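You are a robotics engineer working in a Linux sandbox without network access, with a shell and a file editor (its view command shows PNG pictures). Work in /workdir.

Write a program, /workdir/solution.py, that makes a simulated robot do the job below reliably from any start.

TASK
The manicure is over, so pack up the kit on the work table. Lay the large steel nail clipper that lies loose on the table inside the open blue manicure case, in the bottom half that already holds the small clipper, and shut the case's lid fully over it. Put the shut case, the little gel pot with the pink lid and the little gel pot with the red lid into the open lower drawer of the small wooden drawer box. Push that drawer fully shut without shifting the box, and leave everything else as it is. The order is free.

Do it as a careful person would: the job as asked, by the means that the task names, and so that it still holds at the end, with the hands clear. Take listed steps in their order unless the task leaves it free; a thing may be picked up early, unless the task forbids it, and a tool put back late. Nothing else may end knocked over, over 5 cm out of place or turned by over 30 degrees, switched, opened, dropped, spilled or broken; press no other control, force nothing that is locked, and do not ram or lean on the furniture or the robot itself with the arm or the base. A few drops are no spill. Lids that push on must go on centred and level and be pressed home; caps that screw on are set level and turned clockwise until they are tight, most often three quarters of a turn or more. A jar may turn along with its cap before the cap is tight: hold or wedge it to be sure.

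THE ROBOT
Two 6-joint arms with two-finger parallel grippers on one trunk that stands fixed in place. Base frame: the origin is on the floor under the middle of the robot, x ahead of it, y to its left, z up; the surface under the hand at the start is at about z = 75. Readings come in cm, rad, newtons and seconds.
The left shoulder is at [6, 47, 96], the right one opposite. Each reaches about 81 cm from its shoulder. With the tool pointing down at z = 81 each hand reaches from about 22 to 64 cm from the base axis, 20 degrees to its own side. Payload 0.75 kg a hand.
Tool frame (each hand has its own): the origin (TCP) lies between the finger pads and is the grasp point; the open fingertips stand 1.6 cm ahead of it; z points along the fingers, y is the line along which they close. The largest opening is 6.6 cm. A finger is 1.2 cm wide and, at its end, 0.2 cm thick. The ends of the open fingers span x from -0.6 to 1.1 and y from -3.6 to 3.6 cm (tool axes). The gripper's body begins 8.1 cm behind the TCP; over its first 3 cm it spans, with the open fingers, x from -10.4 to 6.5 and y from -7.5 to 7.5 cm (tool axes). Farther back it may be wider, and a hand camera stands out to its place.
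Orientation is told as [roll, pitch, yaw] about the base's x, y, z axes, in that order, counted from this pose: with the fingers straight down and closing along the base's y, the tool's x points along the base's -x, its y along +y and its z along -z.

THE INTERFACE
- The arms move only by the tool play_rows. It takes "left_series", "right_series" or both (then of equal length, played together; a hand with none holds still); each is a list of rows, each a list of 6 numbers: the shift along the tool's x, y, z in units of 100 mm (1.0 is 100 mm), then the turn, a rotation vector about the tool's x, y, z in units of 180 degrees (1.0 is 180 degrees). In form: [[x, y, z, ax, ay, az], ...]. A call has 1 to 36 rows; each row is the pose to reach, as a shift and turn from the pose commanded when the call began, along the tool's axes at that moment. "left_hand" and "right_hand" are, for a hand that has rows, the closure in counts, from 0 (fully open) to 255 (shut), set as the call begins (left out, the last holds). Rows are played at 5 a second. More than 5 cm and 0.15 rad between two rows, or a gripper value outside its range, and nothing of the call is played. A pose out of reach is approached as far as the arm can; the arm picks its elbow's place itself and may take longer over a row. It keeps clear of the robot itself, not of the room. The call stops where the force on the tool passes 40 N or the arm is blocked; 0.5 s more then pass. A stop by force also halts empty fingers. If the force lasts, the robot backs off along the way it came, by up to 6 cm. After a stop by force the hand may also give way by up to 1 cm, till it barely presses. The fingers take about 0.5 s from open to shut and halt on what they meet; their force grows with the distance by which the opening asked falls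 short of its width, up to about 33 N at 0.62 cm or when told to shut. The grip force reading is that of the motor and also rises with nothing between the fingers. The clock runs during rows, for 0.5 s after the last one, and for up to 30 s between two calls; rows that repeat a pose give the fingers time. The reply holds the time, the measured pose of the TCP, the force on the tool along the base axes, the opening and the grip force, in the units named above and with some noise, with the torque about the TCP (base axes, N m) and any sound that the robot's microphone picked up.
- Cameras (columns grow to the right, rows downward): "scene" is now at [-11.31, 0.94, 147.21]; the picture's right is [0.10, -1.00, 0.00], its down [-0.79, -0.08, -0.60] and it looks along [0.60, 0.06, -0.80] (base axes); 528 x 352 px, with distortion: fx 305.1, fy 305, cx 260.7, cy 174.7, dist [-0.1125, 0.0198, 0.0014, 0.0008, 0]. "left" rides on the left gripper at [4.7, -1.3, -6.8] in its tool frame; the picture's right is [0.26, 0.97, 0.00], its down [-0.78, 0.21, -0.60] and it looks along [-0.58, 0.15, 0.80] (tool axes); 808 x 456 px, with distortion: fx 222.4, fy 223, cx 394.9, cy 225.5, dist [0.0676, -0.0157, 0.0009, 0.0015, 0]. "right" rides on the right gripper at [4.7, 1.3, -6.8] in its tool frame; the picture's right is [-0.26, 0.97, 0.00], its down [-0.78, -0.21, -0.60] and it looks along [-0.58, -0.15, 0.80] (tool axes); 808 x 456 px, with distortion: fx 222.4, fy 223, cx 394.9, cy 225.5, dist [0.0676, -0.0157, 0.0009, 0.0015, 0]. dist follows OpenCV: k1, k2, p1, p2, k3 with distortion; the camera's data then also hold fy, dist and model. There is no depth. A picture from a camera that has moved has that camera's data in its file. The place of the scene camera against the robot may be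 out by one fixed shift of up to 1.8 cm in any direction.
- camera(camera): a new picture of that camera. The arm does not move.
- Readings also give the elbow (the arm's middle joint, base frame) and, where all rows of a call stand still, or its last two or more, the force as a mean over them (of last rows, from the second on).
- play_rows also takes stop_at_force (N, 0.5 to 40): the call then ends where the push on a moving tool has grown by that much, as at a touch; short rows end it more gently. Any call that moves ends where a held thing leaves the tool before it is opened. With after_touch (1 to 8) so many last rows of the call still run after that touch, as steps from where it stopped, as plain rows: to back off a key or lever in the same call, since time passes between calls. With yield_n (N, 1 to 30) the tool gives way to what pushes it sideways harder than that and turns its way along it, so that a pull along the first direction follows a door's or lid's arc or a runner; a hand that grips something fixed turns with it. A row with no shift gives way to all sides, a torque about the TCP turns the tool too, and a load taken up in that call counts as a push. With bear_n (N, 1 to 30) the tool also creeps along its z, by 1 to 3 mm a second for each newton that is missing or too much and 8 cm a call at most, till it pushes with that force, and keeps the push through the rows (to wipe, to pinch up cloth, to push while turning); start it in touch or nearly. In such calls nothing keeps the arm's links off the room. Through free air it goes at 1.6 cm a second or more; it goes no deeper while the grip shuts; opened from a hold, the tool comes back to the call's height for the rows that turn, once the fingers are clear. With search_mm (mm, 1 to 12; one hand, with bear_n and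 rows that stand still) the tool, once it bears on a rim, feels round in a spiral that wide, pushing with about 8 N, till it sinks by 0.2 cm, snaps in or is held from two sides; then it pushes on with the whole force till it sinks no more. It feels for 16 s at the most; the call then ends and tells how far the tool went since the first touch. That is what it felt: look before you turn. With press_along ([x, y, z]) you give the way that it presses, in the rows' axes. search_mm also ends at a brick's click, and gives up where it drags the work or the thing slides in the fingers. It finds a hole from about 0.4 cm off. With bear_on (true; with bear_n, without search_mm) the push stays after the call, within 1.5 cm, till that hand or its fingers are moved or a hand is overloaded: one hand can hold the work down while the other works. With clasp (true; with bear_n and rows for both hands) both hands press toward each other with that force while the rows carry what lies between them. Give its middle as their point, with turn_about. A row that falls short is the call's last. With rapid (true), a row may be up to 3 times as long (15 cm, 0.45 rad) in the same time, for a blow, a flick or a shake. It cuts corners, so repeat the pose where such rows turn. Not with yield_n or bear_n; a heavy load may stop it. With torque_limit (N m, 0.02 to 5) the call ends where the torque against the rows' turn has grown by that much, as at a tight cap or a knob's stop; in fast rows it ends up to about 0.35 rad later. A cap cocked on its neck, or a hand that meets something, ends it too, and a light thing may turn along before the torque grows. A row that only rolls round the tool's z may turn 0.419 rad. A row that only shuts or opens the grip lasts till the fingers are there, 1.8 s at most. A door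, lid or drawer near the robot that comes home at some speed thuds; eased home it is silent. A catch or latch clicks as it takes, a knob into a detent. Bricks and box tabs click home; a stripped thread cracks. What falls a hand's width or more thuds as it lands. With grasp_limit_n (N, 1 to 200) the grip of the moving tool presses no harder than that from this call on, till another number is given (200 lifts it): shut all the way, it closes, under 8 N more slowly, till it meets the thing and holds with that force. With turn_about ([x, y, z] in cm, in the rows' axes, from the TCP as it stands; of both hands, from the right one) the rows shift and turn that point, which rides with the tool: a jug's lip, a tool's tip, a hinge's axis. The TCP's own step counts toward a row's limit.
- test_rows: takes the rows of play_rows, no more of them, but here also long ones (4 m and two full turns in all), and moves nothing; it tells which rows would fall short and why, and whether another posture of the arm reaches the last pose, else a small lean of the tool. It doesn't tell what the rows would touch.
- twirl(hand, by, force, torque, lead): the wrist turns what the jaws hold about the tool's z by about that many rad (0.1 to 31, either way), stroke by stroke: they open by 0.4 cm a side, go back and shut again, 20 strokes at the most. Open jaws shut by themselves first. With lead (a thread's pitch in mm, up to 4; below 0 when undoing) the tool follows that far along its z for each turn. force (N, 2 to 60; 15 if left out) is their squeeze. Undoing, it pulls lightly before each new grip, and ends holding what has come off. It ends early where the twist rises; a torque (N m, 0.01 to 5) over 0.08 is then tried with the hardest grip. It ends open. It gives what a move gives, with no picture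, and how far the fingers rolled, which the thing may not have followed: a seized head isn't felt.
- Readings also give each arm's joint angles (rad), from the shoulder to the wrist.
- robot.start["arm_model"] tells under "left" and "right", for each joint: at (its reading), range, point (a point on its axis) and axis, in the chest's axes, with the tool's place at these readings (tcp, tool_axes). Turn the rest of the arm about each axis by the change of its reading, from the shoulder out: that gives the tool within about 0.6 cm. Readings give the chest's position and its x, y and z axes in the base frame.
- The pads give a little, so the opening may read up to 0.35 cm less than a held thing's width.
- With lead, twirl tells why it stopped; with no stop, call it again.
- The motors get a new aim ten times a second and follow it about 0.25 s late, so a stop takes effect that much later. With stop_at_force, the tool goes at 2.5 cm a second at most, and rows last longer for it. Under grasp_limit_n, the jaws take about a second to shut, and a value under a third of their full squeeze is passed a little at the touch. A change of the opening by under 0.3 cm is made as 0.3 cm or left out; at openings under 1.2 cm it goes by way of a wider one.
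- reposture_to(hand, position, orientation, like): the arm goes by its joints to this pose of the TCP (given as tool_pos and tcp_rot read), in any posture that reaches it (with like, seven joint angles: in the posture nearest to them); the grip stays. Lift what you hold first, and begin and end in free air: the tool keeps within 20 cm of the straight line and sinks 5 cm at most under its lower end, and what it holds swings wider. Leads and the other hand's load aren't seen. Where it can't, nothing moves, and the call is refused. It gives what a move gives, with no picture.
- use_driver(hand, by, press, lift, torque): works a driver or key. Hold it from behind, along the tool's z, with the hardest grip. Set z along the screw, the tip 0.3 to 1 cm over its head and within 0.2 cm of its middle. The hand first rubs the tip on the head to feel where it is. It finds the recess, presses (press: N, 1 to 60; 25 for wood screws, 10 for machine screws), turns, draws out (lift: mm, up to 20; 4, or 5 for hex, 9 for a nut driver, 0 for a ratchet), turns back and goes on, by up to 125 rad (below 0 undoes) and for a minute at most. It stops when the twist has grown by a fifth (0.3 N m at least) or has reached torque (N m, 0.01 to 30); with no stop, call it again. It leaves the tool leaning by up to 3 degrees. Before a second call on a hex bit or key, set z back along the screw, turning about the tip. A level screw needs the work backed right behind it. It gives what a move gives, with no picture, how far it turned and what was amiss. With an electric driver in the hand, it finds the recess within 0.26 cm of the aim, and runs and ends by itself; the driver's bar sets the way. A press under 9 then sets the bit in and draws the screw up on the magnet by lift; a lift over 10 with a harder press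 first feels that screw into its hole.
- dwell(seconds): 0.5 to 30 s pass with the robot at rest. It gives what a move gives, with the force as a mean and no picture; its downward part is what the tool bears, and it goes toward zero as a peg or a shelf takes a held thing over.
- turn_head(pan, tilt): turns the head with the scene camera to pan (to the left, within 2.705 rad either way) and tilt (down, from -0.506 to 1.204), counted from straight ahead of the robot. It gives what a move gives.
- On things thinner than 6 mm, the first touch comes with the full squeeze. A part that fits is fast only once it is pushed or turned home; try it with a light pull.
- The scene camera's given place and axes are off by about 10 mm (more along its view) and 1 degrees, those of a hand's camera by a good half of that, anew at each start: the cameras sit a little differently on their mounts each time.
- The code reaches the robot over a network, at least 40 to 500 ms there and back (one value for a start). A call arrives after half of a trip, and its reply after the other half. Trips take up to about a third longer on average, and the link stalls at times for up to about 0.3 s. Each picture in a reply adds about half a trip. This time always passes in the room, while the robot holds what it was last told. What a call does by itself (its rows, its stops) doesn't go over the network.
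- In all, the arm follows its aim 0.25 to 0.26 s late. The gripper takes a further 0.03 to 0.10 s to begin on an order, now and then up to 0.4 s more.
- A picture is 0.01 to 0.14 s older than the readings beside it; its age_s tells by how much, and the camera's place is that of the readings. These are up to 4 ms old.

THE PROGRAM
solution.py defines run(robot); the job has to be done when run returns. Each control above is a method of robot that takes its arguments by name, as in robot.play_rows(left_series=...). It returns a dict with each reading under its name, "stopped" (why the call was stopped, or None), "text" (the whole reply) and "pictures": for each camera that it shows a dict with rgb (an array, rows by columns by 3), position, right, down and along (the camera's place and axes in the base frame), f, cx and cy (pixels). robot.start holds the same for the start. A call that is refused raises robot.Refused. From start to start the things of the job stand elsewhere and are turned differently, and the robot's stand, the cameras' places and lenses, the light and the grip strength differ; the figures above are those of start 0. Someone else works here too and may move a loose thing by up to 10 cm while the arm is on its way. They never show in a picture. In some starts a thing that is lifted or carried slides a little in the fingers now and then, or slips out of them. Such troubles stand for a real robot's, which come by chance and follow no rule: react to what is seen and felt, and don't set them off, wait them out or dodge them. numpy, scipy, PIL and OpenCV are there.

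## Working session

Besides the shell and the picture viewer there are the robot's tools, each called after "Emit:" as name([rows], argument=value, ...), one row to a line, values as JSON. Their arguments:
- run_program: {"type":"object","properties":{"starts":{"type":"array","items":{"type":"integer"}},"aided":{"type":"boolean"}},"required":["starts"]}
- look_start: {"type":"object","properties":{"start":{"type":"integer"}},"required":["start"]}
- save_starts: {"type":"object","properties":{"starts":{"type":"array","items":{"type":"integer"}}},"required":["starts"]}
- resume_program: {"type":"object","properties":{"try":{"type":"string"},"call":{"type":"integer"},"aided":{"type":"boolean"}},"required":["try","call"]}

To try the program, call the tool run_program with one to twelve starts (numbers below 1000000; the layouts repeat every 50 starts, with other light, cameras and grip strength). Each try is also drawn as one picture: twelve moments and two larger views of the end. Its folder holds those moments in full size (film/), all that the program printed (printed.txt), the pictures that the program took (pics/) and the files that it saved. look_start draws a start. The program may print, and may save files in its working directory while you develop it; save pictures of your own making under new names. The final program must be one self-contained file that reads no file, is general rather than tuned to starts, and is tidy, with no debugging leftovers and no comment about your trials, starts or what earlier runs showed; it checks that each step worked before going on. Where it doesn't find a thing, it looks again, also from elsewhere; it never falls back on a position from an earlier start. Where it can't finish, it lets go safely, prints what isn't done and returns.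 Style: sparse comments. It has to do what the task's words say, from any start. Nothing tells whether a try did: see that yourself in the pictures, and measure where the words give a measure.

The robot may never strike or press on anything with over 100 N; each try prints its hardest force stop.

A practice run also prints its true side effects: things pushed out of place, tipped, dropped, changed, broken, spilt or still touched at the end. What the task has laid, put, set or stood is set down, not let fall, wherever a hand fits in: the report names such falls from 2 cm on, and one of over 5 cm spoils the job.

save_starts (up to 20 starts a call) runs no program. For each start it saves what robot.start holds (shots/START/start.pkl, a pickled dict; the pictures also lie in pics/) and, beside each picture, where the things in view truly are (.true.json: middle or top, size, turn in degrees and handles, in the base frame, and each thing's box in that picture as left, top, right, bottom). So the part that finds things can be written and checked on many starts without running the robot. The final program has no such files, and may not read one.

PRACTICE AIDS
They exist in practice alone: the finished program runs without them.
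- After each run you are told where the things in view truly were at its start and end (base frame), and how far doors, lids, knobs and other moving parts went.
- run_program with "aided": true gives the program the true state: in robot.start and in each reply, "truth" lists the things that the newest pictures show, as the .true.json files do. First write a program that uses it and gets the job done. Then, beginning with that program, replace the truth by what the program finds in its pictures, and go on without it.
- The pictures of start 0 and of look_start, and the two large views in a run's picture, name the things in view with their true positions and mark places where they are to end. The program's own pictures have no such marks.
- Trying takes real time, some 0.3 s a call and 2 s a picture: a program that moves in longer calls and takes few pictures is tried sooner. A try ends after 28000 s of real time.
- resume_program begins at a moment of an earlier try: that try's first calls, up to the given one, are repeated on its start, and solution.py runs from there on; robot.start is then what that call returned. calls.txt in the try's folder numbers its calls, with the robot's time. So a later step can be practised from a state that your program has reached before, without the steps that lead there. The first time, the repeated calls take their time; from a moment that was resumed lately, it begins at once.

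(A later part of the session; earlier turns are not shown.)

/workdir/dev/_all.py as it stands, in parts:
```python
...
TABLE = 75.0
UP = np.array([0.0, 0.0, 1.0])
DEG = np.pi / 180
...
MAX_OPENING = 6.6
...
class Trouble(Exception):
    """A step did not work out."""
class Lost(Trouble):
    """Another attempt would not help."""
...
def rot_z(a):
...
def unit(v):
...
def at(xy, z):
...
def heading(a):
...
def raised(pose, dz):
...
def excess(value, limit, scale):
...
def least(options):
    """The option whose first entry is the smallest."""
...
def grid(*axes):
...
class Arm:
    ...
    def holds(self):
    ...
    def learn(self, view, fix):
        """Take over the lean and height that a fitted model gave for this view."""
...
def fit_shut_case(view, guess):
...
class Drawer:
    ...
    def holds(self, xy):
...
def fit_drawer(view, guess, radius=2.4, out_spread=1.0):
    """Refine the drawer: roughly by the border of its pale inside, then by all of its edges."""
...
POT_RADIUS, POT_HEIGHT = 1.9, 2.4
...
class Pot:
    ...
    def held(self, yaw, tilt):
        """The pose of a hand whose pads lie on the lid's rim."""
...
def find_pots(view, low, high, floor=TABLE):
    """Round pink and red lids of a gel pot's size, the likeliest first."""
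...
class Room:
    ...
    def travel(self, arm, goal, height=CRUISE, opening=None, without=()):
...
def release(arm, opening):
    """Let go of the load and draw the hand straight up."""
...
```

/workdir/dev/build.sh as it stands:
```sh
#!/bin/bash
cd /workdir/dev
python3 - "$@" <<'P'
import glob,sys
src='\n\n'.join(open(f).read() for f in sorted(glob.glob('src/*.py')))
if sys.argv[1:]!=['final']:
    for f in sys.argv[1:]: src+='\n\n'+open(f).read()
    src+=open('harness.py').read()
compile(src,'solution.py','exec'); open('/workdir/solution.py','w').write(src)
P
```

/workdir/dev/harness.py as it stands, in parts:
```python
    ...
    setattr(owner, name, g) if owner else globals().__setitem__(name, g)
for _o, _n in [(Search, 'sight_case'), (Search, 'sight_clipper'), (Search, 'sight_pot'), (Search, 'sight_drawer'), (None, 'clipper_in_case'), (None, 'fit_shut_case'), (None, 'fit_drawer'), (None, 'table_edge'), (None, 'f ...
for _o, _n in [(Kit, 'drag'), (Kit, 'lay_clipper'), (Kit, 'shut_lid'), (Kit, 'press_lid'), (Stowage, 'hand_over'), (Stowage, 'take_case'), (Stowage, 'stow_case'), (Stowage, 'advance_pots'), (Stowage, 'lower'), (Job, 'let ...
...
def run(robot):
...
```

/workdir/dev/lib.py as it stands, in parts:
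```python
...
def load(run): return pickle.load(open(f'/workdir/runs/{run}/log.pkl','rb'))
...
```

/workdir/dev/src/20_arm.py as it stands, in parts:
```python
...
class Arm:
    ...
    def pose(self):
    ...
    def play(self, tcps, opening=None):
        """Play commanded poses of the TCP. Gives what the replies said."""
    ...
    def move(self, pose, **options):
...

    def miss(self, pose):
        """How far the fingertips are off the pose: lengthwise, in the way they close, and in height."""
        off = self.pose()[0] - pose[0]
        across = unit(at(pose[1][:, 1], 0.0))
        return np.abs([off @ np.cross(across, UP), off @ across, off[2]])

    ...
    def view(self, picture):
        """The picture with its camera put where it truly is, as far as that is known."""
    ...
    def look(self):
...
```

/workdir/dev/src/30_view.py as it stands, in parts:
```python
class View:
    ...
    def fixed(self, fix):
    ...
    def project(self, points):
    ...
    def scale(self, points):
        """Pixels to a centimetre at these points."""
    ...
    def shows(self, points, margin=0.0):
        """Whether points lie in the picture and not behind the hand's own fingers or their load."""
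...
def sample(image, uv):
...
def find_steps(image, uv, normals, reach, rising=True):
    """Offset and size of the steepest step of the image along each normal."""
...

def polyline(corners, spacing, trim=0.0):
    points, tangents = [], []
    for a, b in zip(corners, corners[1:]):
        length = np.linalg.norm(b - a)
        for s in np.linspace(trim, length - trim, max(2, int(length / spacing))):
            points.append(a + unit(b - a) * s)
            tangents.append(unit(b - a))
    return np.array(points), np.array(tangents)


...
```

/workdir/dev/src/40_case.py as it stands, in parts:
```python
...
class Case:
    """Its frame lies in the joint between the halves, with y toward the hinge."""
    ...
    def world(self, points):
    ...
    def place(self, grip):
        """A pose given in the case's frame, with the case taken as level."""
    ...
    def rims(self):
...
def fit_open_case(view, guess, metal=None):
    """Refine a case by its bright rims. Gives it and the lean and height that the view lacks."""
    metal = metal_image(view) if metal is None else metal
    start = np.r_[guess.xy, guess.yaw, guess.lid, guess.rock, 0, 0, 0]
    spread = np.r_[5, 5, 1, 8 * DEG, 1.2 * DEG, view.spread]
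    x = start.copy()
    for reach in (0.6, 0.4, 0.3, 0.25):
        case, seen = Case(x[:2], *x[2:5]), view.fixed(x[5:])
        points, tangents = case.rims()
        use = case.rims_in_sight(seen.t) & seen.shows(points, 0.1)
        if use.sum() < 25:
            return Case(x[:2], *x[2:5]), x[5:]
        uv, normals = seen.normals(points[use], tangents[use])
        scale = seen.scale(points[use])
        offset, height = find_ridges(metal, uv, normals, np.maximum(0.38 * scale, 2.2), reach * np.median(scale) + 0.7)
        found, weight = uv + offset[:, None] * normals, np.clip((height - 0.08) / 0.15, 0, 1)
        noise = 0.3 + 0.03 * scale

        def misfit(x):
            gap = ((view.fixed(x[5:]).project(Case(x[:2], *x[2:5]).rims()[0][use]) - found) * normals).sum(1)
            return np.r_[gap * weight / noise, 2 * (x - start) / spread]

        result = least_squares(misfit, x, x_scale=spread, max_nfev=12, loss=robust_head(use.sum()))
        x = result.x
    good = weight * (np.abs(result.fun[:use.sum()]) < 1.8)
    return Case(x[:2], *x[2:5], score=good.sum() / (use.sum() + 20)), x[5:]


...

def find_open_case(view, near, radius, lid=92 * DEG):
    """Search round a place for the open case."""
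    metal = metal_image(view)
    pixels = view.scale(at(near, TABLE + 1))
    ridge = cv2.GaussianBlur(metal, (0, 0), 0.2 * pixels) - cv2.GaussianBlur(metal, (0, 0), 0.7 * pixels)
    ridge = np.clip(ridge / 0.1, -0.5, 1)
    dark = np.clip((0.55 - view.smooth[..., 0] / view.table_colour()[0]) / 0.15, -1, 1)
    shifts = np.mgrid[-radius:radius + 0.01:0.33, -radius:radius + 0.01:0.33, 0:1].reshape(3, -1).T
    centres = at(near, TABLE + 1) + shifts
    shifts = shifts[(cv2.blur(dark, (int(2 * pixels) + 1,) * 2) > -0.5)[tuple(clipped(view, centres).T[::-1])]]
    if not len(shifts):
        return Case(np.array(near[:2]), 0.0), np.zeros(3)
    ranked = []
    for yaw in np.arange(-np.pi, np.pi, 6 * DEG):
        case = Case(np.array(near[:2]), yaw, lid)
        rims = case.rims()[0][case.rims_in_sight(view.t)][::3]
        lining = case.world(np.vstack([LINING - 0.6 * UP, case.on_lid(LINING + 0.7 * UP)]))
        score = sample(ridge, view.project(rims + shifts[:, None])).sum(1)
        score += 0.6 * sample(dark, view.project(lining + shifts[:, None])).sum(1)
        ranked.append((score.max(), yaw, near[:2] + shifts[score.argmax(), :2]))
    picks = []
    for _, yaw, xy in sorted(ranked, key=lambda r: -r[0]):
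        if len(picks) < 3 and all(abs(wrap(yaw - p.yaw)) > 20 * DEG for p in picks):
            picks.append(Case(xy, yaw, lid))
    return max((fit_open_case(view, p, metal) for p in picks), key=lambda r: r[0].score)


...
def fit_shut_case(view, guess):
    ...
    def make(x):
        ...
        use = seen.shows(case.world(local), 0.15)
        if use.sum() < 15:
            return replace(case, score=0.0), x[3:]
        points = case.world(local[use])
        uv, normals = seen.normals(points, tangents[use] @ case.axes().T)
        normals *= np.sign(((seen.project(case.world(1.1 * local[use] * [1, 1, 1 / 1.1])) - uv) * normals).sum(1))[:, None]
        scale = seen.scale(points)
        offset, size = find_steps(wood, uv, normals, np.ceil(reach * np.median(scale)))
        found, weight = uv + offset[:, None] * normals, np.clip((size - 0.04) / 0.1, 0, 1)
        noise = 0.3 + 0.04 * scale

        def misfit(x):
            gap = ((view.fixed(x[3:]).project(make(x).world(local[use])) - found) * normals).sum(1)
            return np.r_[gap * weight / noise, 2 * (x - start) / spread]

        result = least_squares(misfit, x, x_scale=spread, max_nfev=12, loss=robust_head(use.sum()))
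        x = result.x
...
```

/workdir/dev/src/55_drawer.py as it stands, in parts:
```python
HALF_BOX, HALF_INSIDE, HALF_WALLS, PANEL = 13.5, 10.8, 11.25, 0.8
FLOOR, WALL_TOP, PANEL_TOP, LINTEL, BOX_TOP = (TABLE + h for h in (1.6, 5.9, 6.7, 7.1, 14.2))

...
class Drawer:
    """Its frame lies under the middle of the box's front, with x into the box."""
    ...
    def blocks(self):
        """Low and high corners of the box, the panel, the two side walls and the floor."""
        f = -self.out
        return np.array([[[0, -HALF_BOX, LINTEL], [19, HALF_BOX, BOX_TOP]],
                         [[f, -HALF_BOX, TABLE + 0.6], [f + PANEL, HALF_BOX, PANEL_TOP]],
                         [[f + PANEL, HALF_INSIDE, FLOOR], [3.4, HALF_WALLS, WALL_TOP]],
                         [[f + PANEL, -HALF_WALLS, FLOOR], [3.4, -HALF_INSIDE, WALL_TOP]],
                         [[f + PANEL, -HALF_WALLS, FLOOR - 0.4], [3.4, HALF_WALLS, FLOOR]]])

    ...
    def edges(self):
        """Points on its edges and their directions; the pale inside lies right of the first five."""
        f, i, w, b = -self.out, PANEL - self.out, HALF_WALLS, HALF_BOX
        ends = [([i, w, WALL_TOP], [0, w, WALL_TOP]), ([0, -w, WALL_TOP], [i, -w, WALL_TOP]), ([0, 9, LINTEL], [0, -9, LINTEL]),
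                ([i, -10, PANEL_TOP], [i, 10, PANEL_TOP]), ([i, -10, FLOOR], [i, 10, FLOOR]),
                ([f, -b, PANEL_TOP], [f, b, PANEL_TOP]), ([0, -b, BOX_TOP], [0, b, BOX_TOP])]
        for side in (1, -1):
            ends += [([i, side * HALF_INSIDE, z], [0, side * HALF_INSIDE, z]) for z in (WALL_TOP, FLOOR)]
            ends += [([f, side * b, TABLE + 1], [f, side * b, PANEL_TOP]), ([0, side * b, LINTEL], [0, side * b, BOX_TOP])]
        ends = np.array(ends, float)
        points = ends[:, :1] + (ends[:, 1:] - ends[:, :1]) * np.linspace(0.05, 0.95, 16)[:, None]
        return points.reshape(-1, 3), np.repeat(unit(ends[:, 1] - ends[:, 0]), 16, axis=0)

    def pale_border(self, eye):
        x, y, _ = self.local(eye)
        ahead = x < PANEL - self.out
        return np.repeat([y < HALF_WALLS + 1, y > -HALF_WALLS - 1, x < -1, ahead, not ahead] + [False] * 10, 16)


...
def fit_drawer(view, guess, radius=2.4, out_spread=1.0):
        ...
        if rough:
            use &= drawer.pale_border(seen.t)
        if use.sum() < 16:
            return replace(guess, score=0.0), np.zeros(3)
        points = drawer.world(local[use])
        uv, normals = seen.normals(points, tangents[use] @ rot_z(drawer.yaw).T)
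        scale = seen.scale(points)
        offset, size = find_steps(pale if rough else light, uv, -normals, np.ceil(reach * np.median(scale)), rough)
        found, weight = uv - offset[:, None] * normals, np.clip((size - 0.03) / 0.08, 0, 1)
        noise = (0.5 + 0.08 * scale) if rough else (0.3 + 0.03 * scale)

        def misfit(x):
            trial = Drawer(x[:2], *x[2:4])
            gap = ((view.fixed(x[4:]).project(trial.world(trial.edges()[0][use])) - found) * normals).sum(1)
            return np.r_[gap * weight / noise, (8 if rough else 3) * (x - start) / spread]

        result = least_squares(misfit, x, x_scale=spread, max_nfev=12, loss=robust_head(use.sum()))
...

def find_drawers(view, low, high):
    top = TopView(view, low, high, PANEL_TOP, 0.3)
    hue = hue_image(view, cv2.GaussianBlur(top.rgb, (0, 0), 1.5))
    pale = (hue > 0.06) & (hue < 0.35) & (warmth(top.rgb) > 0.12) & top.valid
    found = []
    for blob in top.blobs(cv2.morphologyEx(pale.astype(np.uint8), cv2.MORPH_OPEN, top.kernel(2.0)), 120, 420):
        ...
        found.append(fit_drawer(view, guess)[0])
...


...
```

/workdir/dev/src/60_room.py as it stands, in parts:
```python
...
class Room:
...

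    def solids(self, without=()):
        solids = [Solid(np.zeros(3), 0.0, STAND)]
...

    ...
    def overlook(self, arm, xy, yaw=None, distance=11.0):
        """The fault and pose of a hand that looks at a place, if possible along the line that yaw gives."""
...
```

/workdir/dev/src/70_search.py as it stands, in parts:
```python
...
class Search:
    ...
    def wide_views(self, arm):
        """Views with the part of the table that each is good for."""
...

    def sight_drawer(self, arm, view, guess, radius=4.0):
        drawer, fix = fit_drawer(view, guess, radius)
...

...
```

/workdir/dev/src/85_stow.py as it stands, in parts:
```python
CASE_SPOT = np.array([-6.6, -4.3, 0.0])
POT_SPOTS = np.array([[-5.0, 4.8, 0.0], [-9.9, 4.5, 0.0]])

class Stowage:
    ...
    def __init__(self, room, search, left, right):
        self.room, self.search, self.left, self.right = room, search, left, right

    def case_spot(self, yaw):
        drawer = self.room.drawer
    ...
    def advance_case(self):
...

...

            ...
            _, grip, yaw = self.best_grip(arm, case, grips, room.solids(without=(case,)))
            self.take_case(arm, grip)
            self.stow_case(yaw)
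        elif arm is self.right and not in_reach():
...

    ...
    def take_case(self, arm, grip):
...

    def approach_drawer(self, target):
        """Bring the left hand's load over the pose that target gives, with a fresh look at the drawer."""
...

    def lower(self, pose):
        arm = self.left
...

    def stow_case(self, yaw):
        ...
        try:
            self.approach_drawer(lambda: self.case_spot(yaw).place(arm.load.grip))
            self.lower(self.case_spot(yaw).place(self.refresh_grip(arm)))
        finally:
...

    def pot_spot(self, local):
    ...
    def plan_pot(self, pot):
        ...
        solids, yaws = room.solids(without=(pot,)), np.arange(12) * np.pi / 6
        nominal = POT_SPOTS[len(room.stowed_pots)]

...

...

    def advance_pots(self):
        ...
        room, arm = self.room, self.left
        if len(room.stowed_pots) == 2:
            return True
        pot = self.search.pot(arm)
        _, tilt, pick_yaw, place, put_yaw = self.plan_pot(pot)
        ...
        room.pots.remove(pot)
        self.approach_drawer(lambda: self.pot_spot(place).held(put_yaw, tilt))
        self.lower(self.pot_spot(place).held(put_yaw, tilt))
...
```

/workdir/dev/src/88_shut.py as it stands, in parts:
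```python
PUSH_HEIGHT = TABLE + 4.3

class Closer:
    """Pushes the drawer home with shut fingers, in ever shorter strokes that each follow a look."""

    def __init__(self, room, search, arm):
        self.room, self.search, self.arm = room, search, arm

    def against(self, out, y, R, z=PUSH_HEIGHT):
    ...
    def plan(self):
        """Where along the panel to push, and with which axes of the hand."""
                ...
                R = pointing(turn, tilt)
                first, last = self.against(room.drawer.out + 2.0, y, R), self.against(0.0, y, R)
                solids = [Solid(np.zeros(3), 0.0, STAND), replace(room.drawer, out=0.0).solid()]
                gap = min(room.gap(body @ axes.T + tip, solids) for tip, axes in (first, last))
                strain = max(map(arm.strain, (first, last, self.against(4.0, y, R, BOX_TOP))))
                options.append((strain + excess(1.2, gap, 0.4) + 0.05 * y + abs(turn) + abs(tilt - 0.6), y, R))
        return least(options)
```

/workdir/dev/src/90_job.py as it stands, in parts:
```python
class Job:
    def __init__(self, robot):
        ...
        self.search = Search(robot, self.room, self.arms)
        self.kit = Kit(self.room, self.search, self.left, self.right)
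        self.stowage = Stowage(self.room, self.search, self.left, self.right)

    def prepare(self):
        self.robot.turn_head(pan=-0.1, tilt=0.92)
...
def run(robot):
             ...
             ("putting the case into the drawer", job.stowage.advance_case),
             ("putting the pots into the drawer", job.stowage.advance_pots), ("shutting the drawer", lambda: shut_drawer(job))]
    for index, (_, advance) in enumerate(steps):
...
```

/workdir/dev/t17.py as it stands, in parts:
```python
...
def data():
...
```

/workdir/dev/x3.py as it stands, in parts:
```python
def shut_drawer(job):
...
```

View /workdir/dev/a.png

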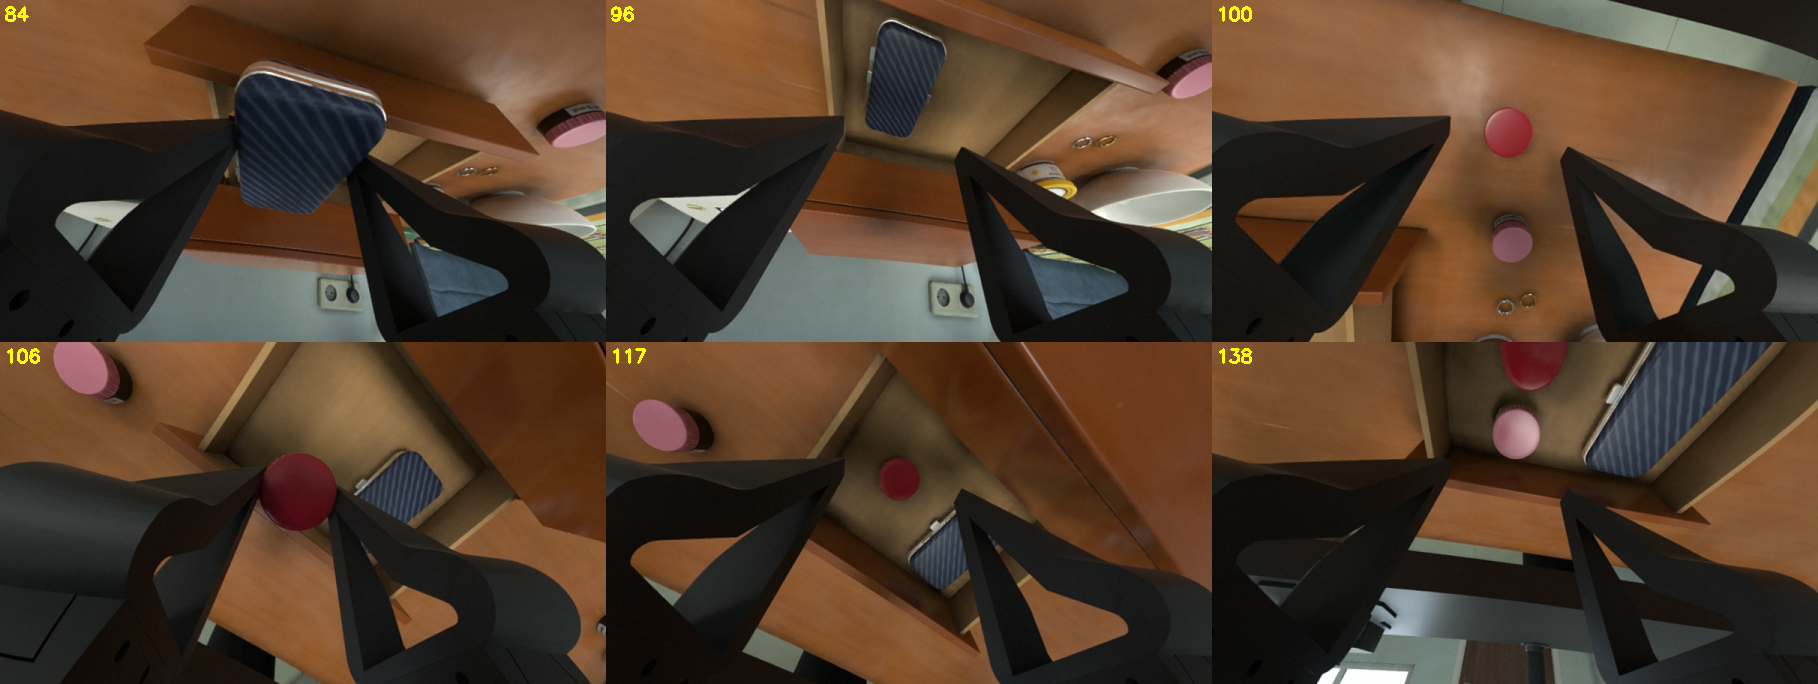

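```bash
cd /workdir/dev; python3 - <<'P'
import re
def sub(f,a,b,n=1):
    s=open('src/'+f).read(); assert s.count(a)>=1,(f,a); open('src/'+f,'w').write(s.replace(a,b,n))
# front model and fit
sub('55_drawer.py','FLOOR, WALL_TOP, PANEL_TOP, LINTEL, BOX_TOP = (TABLE + h for h in (1.6, 5.9, 6.7, 7.1, 14.2))',
'''PANEL_FOOT, FLOOR, WALL_TOP, PANEL_TOP, LINTEL, SEAM, BOX_TOP = (TABLE + h for h in (0.6, 1.6, 5.9, 6.7, 7.1, 13.35, 14.2))
PER_EDGE = 16


def along_edges(ends):
    """Points and directions on the edges between pairs of corners."""
    ends = np.array(ends, float)
    points = ends[:, :1] + (ends[:, 1:] - ends[:, :1]) * np.linspace(0.05, 0.95, PER_EDGE)[:, None]
    return points.reshape(-1, 3), np.repeat(unit(ends[:, 1] - ends[:, 0]), PER_EDGE, axis=0)''')
sub('55_drawer.py','[[f, -HALF_BOX, TABLE + 0.6]','[[f, -HALF_BOX, PANEL_FOOT]')
sub('55_drawer.py','''        ends = np.array(ends, float)
        points = ends[:, :1] + (ends[:, 1:] - ends[:, :1]) * np.linspace(0.05, 0.95, 16)[:, None]
        return points.reshape(-1, 3), np.repeat(unit(ends[:, 1] - ends[:, 0]), 16, axis=0)
''','''        return along_edges(ends)

    def front_edges(self):
        """The same for the nearly shut drawer: four edges of the upper panel, then four of its own."""
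        f, b, top = -self.out, HALF_BOX, PANEL_TOP + 0.25
        ends = [([0, b, LINTEL], [0, -b, LINTEL]), ([0, -b, SEAM], [0, b, SEAM])]
        ends += [([0, y, LINTEL], [0, y, SEAM]) for y in (b, -b)]
        ends += [([f + PANEL, -10, top], [f + PANEL, 10, top]), ([f, -b, PANEL_FOOT], [f, b, PANEL_FOOT])]
        return along_edges(ends + [([f, y, PANEL_FOOT], [f, y, PANEL_TOP]) for y in (b, -b)])
''')
sub('55_drawer.py','+ [False] * 10, 16)','+ [False] * 10, PER_EDGE)')
sub('55_drawer.py','def find_drawers(','''FRONT_EDGE = np.repeat(np.arange(8), PER_EDGE)
BESIDE_GAP = np.isin(FRONT_EDGE, [0, 1, 4])


def fit_front(view, guess):
    """Measure the nearly shut drawer: first the upper panel's place, then how far the lower one stands out."""
    light = np.log(view.smooth[..., 1] + 8)
    spread = np.r_[5, 5, 0.3, 1, view.spread]

    def strength(seen, drawer, use, shifts, width):
        local, tangents = drawer.front_edges()
        use = use & seen.shows(drawer.world(local), 1.0)
        points = drawer.world(local[use])
        normals, uv = seen.normals(points, tangents[use] @ rot_z(drawer.yaw).T)[1], seen.project(points + shifts[:, None])
        step = sample(light, uv + width * normals) - sample(light, uv - width * normals)
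        return np.where(BESIDE_GAP[use], np.clip(step, -0.3, 1), np.minimum(np.abs(step), 0.3)).sum(1)

    def refine(x, part, reaches):
        start = np.r_[x[:4], 0, 0, 0]
        for reach in reaches:
            drawer, seen = Drawer(x[:2], *x[2:4]), view.fixed(x[4:])
            local, tangents = drawer.front_edges()
            use = part & seen.shows(drawer.world(local), 0.4)
            if use.sum() < PER_EDGE:
                return x, 0.0
            points = drawer.world(local[use])
            (uv, normals), scale = seen.normals(points, tangents[use] @ rot_z(drawer.yaw).T), seen.scale(points)
            steps = [find_steps(light, uv, normals, np.ceil(reach * np.median(scale)), rising) for rising in (True, False)]
            offset, size = np.where(BESIDE_GAP[use], *steps)

            def pixels(x):
                trial = Drawer(x[:2], *x[2:4])
                return view.fixed(x[4:]).project(trial.world(trial.front_edges()[0][use]))

            x, good = align(pixels, x, start, spread / 3, uv, normals, offset, (size - 0.03) / 0.08, 0.3 + 0.03 * scale)
        return x, good / (use.sum() + 20)

    shifts, options = grid(np.arange(-2.7, 2.71, 0.15), np.arange(-2.0, 2.01, 0.2), [0]), []
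    for yaw in guess.yaw + np.arange(-5, 6) * DEG:
        match = strength(view, replace(guess, yaw=yaw), np.isin(FRONT_EDGE, [0, 2, 3]), shifts, 3)
        options.append((-match.max(), np.r_[guess.xy + shifts[match.argmax(), :2], yaw, 0, 0, 0, 0]))
    box = refine(least(options)[1], FRONT_EDGE < 4, (0.6, 0.3))[0]
    options = []
    for outs, part in ((np.arange(0, 0.85, 0.1), FRONT_EDGE != 4), (np.arange(1, 6, 0.1), FRONT_EDGE >= 0)):
        out = max(outs, key=lambda out: strength(view.fixed(box[4:]), Drawer(box[:2], box[2], out), part, np.zeros((1, 3)), 1.5)[0])
        x, score = refine(np.r_[box[:3], out, box[4:]], part, (0.3, 0.2, 0.15))
        options.append(Drawer(x[:2], *x[2:4], score=score))
    return max(options, key=lambda drawer: drawer.score)


def find_drawers(''')
# shared aligner
sub('30_view.py','def polyline(','''def align(pixels, x, start, spread, uv, normals, offset, weight, noise):
    """Fit x so that pixels(x) lie on the edges found. Also gives how many points agree."""
    found, weight, count = uv + offset[:, None] * normals, np.clip(weight, 0, 1), len(uv)

    def misfit(x):
        return np.r_[((pixels(x) - found) * normals).sum(1) * weight / noise, (x - start) / spread]

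    def loss(z):
        rho = np.array([z, np.ones_like(z), np.zeros_like(z)])
        rho[:, :count] = np.log1p(z[:count]), 1 / (1 + z[:count]), -1 / (1 + z[:count]) ** 2
        return rho

    result = least_squares(misfit, x, x_scale=2 * spread, max_nfev=12, loss=loss)
    return result.x, (weight * (np.abs(result.fun[:count]) < 1.8)).sum()


def polyline(''')
s=open('src/40_case.py').read()
a=s.index('        found, weight = uv + offset[:, None] * normals, np.clip((height'); b=s.index('def find_open_case')
s=s[:a]+'''
        def pixels(x):
            return view.fixed(x[5:]).project(Case(x[:2], *x[2:5]).rims()[0][use])

        x, good = align(pixels, x, start, spread / 2, uv, normals, offset, (height - 0.08) / 0.15, 0.3 + 0.03 * scale)
    return Case(x[:2], *x[2:5], score=good / (use.sum() + 20)), x[5:]


'''+s[b:]
a=s.index('        found, weight = uv + offset[:, None] * normals, np.clip((size - 0.04)')
s=s[:a]+'''
        def pixels(x):
            return view.fixed(x[3:]).project(make(x).world(local[use]))

        x, good = align(pixels, x, start, spread / 2, uv, normals, offset, (size - 0.04) / 0.1, 0.3 + 0.04 * scale)
    return replace(make(x), score=good / (use.sum() + 8)), x[3:]
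'''
open('src/40_case.py','w').write(s)
s=open('src/55_drawer.py').read()
a=s.index('        found, weight = uv - offset'); b=s.index('FRONT_EDGE = ')
s=s[:a]+'''        noise, firmness = (0.5 + 0.08 * scale, 8) if rough else (0.3 + 0.03 * scale, 3)

        def pixels(x):
            trial = Drawer(x[:2], *x[2:4])
            return view.fixed(x[4:]).project(trial.world(trial.edges()[0][use]))

        x, good = align(pixels, x, start, spread / firmness, uv, -normals, offset, (size - 0.03) / 0.08, noise)
    return Drawer(x[:2], *x[2:4], score=good / (use.sum() + 20)), x[4:]


'''+s[b:]
open('src/55_drawer.py','w').write(s)

sub('20_arm.py','    def miss(self','''    def nudge(self, shift):
        """Carry the command a little further in the way that the joints already run."""
        self.play([(self.command[0] + shift, self.command[1])])

    def miss(self''')
sub('88_shut.py','room.drawer.out + 2.0','room.drawer.out + STANDOFF')
sub('88_shut.py','PUSH_HEIGHT = TABLE + 4.3','PUSH_HEIGHT, STANDOFF, FLUSH = TABLE + 4.3, 2.8, 0.1')
sub('88_shut.py','''    def __init__(self, room, search, arm):
        self.room, self.search, self.arm = room, search, arm''','''    def __init__(self, room, arm):
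        self.room, self.arm = room, arm''')
sub('88_shut.py','self.against(4.0, y, R, BOX_TOP)','self.against(4.5, y, R, BOX_TOP)')
sub('88_shut.py','''        return least(options)
''','''        return least(options)[1:]

    def stand(self):
        """The drawer's stand that goes with the fingertips' present place."""
        return -self.room.drawer.local(self.arm.pose()[0])[0] - 0.4

    def push(self, out, y, R):
        """Push till the readings tell that the fingertips are there. Gives the stand reached."""
        self.arm.move(self.against(out + 0.4, y, R), step=0.7, free=False)
        for _ in range(14):
            if self.stand() < out + 0.03:
                break
            self.arm.nudge(heading(self.room.drawer.yaw) * np.clip(0.7 * (self.stand() - out), 0.06, 0.25))
        return self.stand()

    def measure(self, y, R):
        """How far the drawer still stands out, seen from in front of the box."""
        for back, aside, height in ((4.5, 0, 0.0), (6.5, -1.5, 1.0), (5.0, 1.5, -2.0)):
            self.arm.move(self.against(back, y + aside, R, BOX_TOP + height), step=2.0)
            seen = fit_front(self.arm.look(), self.room.drawer)
            if seen.score > 0.5:
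                return seen.out
        raise Trouble("the drawer's front cannot be made out")

    def advance(self):
        """True once the drawer is seen to be flush with the box."""
        room, arm = self.room, self.arm
        y, R = self.plan()
        start = room.drawer.out + STANDOFF
        room.travel(arm, self.against(start, y, R, PANEL_TOP + 2.5), opening=0.0)
        aim = min(room.drawer.out, 2.8)
        for _ in range(5):
            arm.move(self.against(start, y, R), step=1.2)
            reached = self.push(aim, y, R)
            room.drawer.out, start = max(reached, 0.0), reached + 2.0
            arm.move(self.against(start, y, R), step=1.0, free=False)
            out = self.measure(y, R)
            if out < FLUSH:
                return True
            if reached > aim + 0.6:
                raise Lost("the drawer is stuck")
            aim = reached - out + (0.8 if out > 3.2 else 0.0)
        raise Lost("the drawer does not stay shut")
''')
sub('90_job.py','lambda: shut_drawer(job))','job.closer.advance)')
sub('90_job.py','''self.search, self.left, self.right)

    def prepare''','''self.search, self.left, self.right)
        self.closer = Closer(self.room, self.left)

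    def prepare''')
P
sed -i "s/(None, 'fit_drawer'),/(None, 'fit_drawer'), (None, 'fit_front'), (Closer, 'push'),/" harness.py
cat > t20.py <<'E'
from t17 import *
D=data(); R=[(fit_front(v,d),o) for s,k,v,d,o,x,arm in D if k%2]
print(np.array([r.out-o for r,o in R]).reshape(5,6)); print(np.array([r.score for r,o in R]).reshape(5,6))
E
python3 t20.py; python3 show.py 012_start1 9 1 full
```

```text
[[ 0.09  0.05  0.02  0.   -0.    0.  ]
 [ 0.07  0.06  0.01  0.01  0.01  0.01]
 [ 0.07  0.03  0.03  0.03  0.01  0.01]
 [ 0.05  0.08  0.01  0.02  0.01  0.01]
 [ 0.09  0.06  0.04  0.01  0.01  0.01]]
[[0.74 0.72 0.73 0.71 0.7  0.71]
 [0.76 0.78 0.76 0.72 0.75 0.74]
 [0.77 0.77 0.77 0.73 0.74 0.72]
 [0.77 0.54 0.74 0.76 0.75 0.75]
 [0.75 0.71 0.71 0.65 0.68 0.68]]
```

View /workdir/dev/a.png

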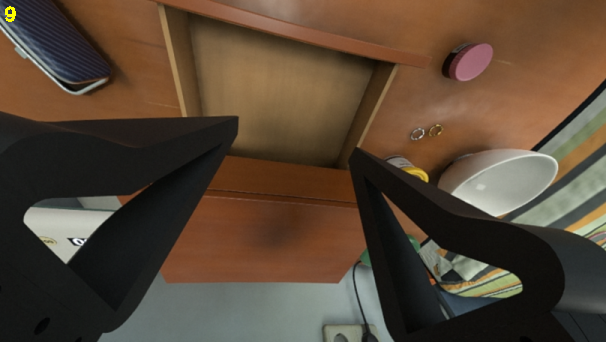

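```bash
cd /workdir/dev; cat > ed.py <<'E'
def sub(f,a,b,n=1):
    s=open('/workdir/dev/src/'+f).read(); assert s.count(a)>=1,(f,a); open('/workdir/dev/src/'+f,'w').write(s.replace(a,b,n))
def cut(f,a,b,new):
    s=open('/workdir/dev/src/'+f).read(); i=s.index(a); j=len(s) if b is None else s.index(b,i); open('/workdir/dev/src/'+f,'w').write(s[:i]+new+s[j:])
E
python3 - <<'P'
from ed import *
cut('70_search.py','    def sight_drawer(',None,'''    def sight_drawer(self, arm, view, radius=4.0, out_spread=1.0):
        drawer, fix = fit_drawer(view, self.room.drawer, radius, out_spread)
        if drawer.score < 0.45:
            return None
        arm.learn(view, fix)
        self.room.place_drawer(drawer)
        return view.fixed(fix)

    def into_drawer(self, arm, first=None):
        """Corrected views of the drawer's inside, from one place after another."""
        drawer = self.room.drawer
        poses = [self.room.overlook(arm, drawer.world([x, y, 0])[:2], drawer.yaw + turn, 16.0)[1]
                 for x, y, turn in ((-8, 0, 0.0), (-11, -2, 0.0), (-7, 2, 0.7))]
        for pose in [first] * (first is not None) + poses:
            self.room.travel(arm, pose, opening=MAX_OPENING)
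            view = self.sight_drawer(arm, arm.look())
            if view is not None:
                yield view

    def drawer(self, arm):
        for view, low, high in self.wide_views(arm):
            for self.room.drawer in find_drawers(view, low, high)[:1]:
                if any(self.into_drawer(arm)):
                    return
        raise Lost("the open drawer is not to be found")

    def count_pots(self, arm, expected):
        """See which pots stand in the drawer, from more places if there are fewer than expected."""
        room = self.room
        room.stowed_pots = []
        for view in self.into_drawer(arm):
            case = fit_shut_case(view, room.case)[0]
            room.case = case if case.score > 0.5 else room.case
            for pot in find_pots(view, room.drawer.xy - 16, room.drawer.xy + [4, 16], FLOOR):
                if pot.score > 0.3 and room.drawer.holds(pot.xy) and all(np.linalg.norm(pot.xy - p.xy) > 2.8 for p in room.stowed_pots):
                    room.stowed_pots.append(pot)
            if len(room.stowed_pots) >= expected:
                break
        return len(room.stowed_pots)
''')
sub('60_room.py','    def solids(self','''    def place_drawer(self, drawer):
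        """Take a better estimate of the drawer; what lies in it goes along."""
        for thing in (self.case, *self.stowed_pots):
            if thing is not None and self.drawer.holds(thing.xy):
                thing.xy = drawer.world(self.drawer.local(at(thing.xy, 0.0)))[:2]
        self.drawer = drawer

    def solids(self''')
sub('85_stow.py','''            self.take_case(arm, grip)
            self.stow_case(yaw)''','''            tip, R = self.case_spot(yaw).place(grip)
            if not any(self.search.into_drawer(arm, (tip + 11.0 * UP - 2.0 * heading(room.drawer.yaw), R))):
                raise Trouble("the drawer cannot be made out")
            self.take_case(arm, grip)
            self.stow_case(yaw)''')
cut('85_stow.py','    def approach_drawer(','    def lower(','')
sub('85_stow.py','''            self.approach_drawer(lambda: self.case_spot(yaw).place(arm.load.grip))
''','''            self.room.travel(arm, raised(self.case_spot(yaw).place(arm.load.grip), 7.5))
''')
sub('85_stow.py','''        self.room, self.search, self.left, self.right = room, search, left, right
''','''        self.room, self.search, self.left, self.right = room, search, left, right
        self.pots_expected = 0
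''')
cut('85_stow.py','        nominal = POT_SPOTS[len','        options = []\n        for tilt','''        rim = POT_RADIUS * np.array([heading(a) for a in yaws])

        def crowding(local):
            gap = room.gap(at(self.pot_spot(local).xy, FLOOR + 1) + rim, solids)
            return excess(1.1, gap, 0.3) + np.min(0.25 * np.linalg.norm(local - POT_SPOTS, axis=1) + [0, 0.6])

        places = []
        for cost, p in sorted(((crowding(p), p) for p in grid(np.arange(-11, -3), np.arange(-8, 9), [0])), key=lambda o: o[0]):
            if len(places) < 6 and all(np.linalg.norm(p - other) > 1.2 for _, other in places):
                places.append((cost, p))
''')
sub('85_stow.py','[[-5.0, 4.8, 0.0], [-9.9, 4.5, 0.0]]','[[-5.0, 5.0, 0.0], [-10.0, 4.0, 0.0]]')
sub('85_stow.py','''        if len(room.stowed_pots) == 2:
            return True
''','''        self.pots_expected = self.search.count_pots(arm, self.pots_expected)
        if self.pots_expected >= 2:
            return True
''')
cut('85_stow.py','        self.approach_drawer(lambda: self.pot_spot',None,'''        self.pots_expected += 1
        room.travel(arm, raised(self.pot_spot(place + [-3, 0, 0]).held(put_yaw, tilt), 7.5))
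        self.search.sight_drawer(arm, arm.look(), 1.2, 0.1)
        self.lower(self.pot_spot(place).held(put_yaw, tilt))
        release(arm, 4.7)
        return False
''')
P
sed -i "s/(Search, 'sight_drawer'),/(Search, 'count_pots'),/" harness.py
cat > rep.py <<'E'
"""Condensed report of runs."""
import sys,glob,re,pickle,numpy as np
for pat in sys.argv[1:]:
  for d in sorted(glob.glob(f'/workdir/runs/{pat}*')):
    try: T=open(d+'/out.txt').read().split('\n')
    except FileNotFoundError: print(d,'no log'); continue
    ev=[]; n=0; low=[]
    for l in T:
        m=re.match(r'(\d+) ',l)
        if m:
            n=int(m.group(1)); x=re.search(r' op [\d.]+ (.+)',l)
            if x and x.group(1)!='heard: click': ev.append(f'[{n}:{x.group(1)[:70]}]')
        if l.startswith('>>'): w=l.split()[1]; ev.append({'lay_clipper':'clip','shut_lid':'lid','press_lid':'press','hand_over':'hand','take_case':'take','stow_case':'stow','advance_pots':'pot','lower':'','let_go':'letgo'}.get(w,w)+(f'@{n}' if w!='lower' else ''))
        if l.startswith('!!'): ev.append('!!'+l[l.index('(')+2:-2])
        if 'Traceback' in l: ev.append('CRASH')
        m=re.search(r'= fit_front Drawer.* out (\S+) s (\S+)\)',l)
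        if m: ev.append(f'front {m.group(1)}/{m.group(2)}')
        m=re.search(r'= (sight_\w+) \S.*\] (None|.* s ([\d.]+)\))$',l)
        if m and (m.group(2)=='None' or float(m.group(3))<.6): low.append(f'{m.group(1)[6:]}@{n}:{m.group(3)}')
        m=re.search(r'= fit_drawer \(Drawer.* s ([\d.]+)\)',l)
        if m and float(m.group(1))<.55: low.append(f'drawer@{n}:{m.group(1)}')
    print(d.split('/')[-1],' '.join(e for e in ev if e)); 
    if low: print('    low:',*low)
    P=open(d+'/printed.txt').read().strip()
    if P: print('    printed:',P[-500:].replace('\n',' | '))
    tr=[l for l in T if l.startswith('      T')]
    if tr:
        last={}; first={}
        for l in tr:
            k=l[8:l.index('[')].strip(); v=[float(x) for x in re.findall(r'-?[\d.]+',l[l.index('['):])]; last[k]=v; first.setdefault(k,v)
        D=last['x lower drawer']; F=first['x lower drawer']; o=np.array([D[0]+7.5-14+D[3]+(14-D[3])*1,D[1]])
        o=np.array([D[0]+7.5,D[1]])
        print('    end: out',D[3],'box shift',round(D[0]+D[3]-F[0]-F[3],1),round(D[1]-F[1],1),*[f'{k.split()[0]} {np.round(np.array(last[k][:2])-o,1)} z{last[k][2]} t{last[k][4]:.0f}' for k in ('manicure case','pink gel pot','red gel pot') if k in last],'lid',last['icure case lid'][3],'clip-case',np.round(np.array(last.get('e nail clipper',[0,0,0])[2:]),1))
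E
./build.sh; python3 -c "
from lib import *"
```

```text
(no output)
```

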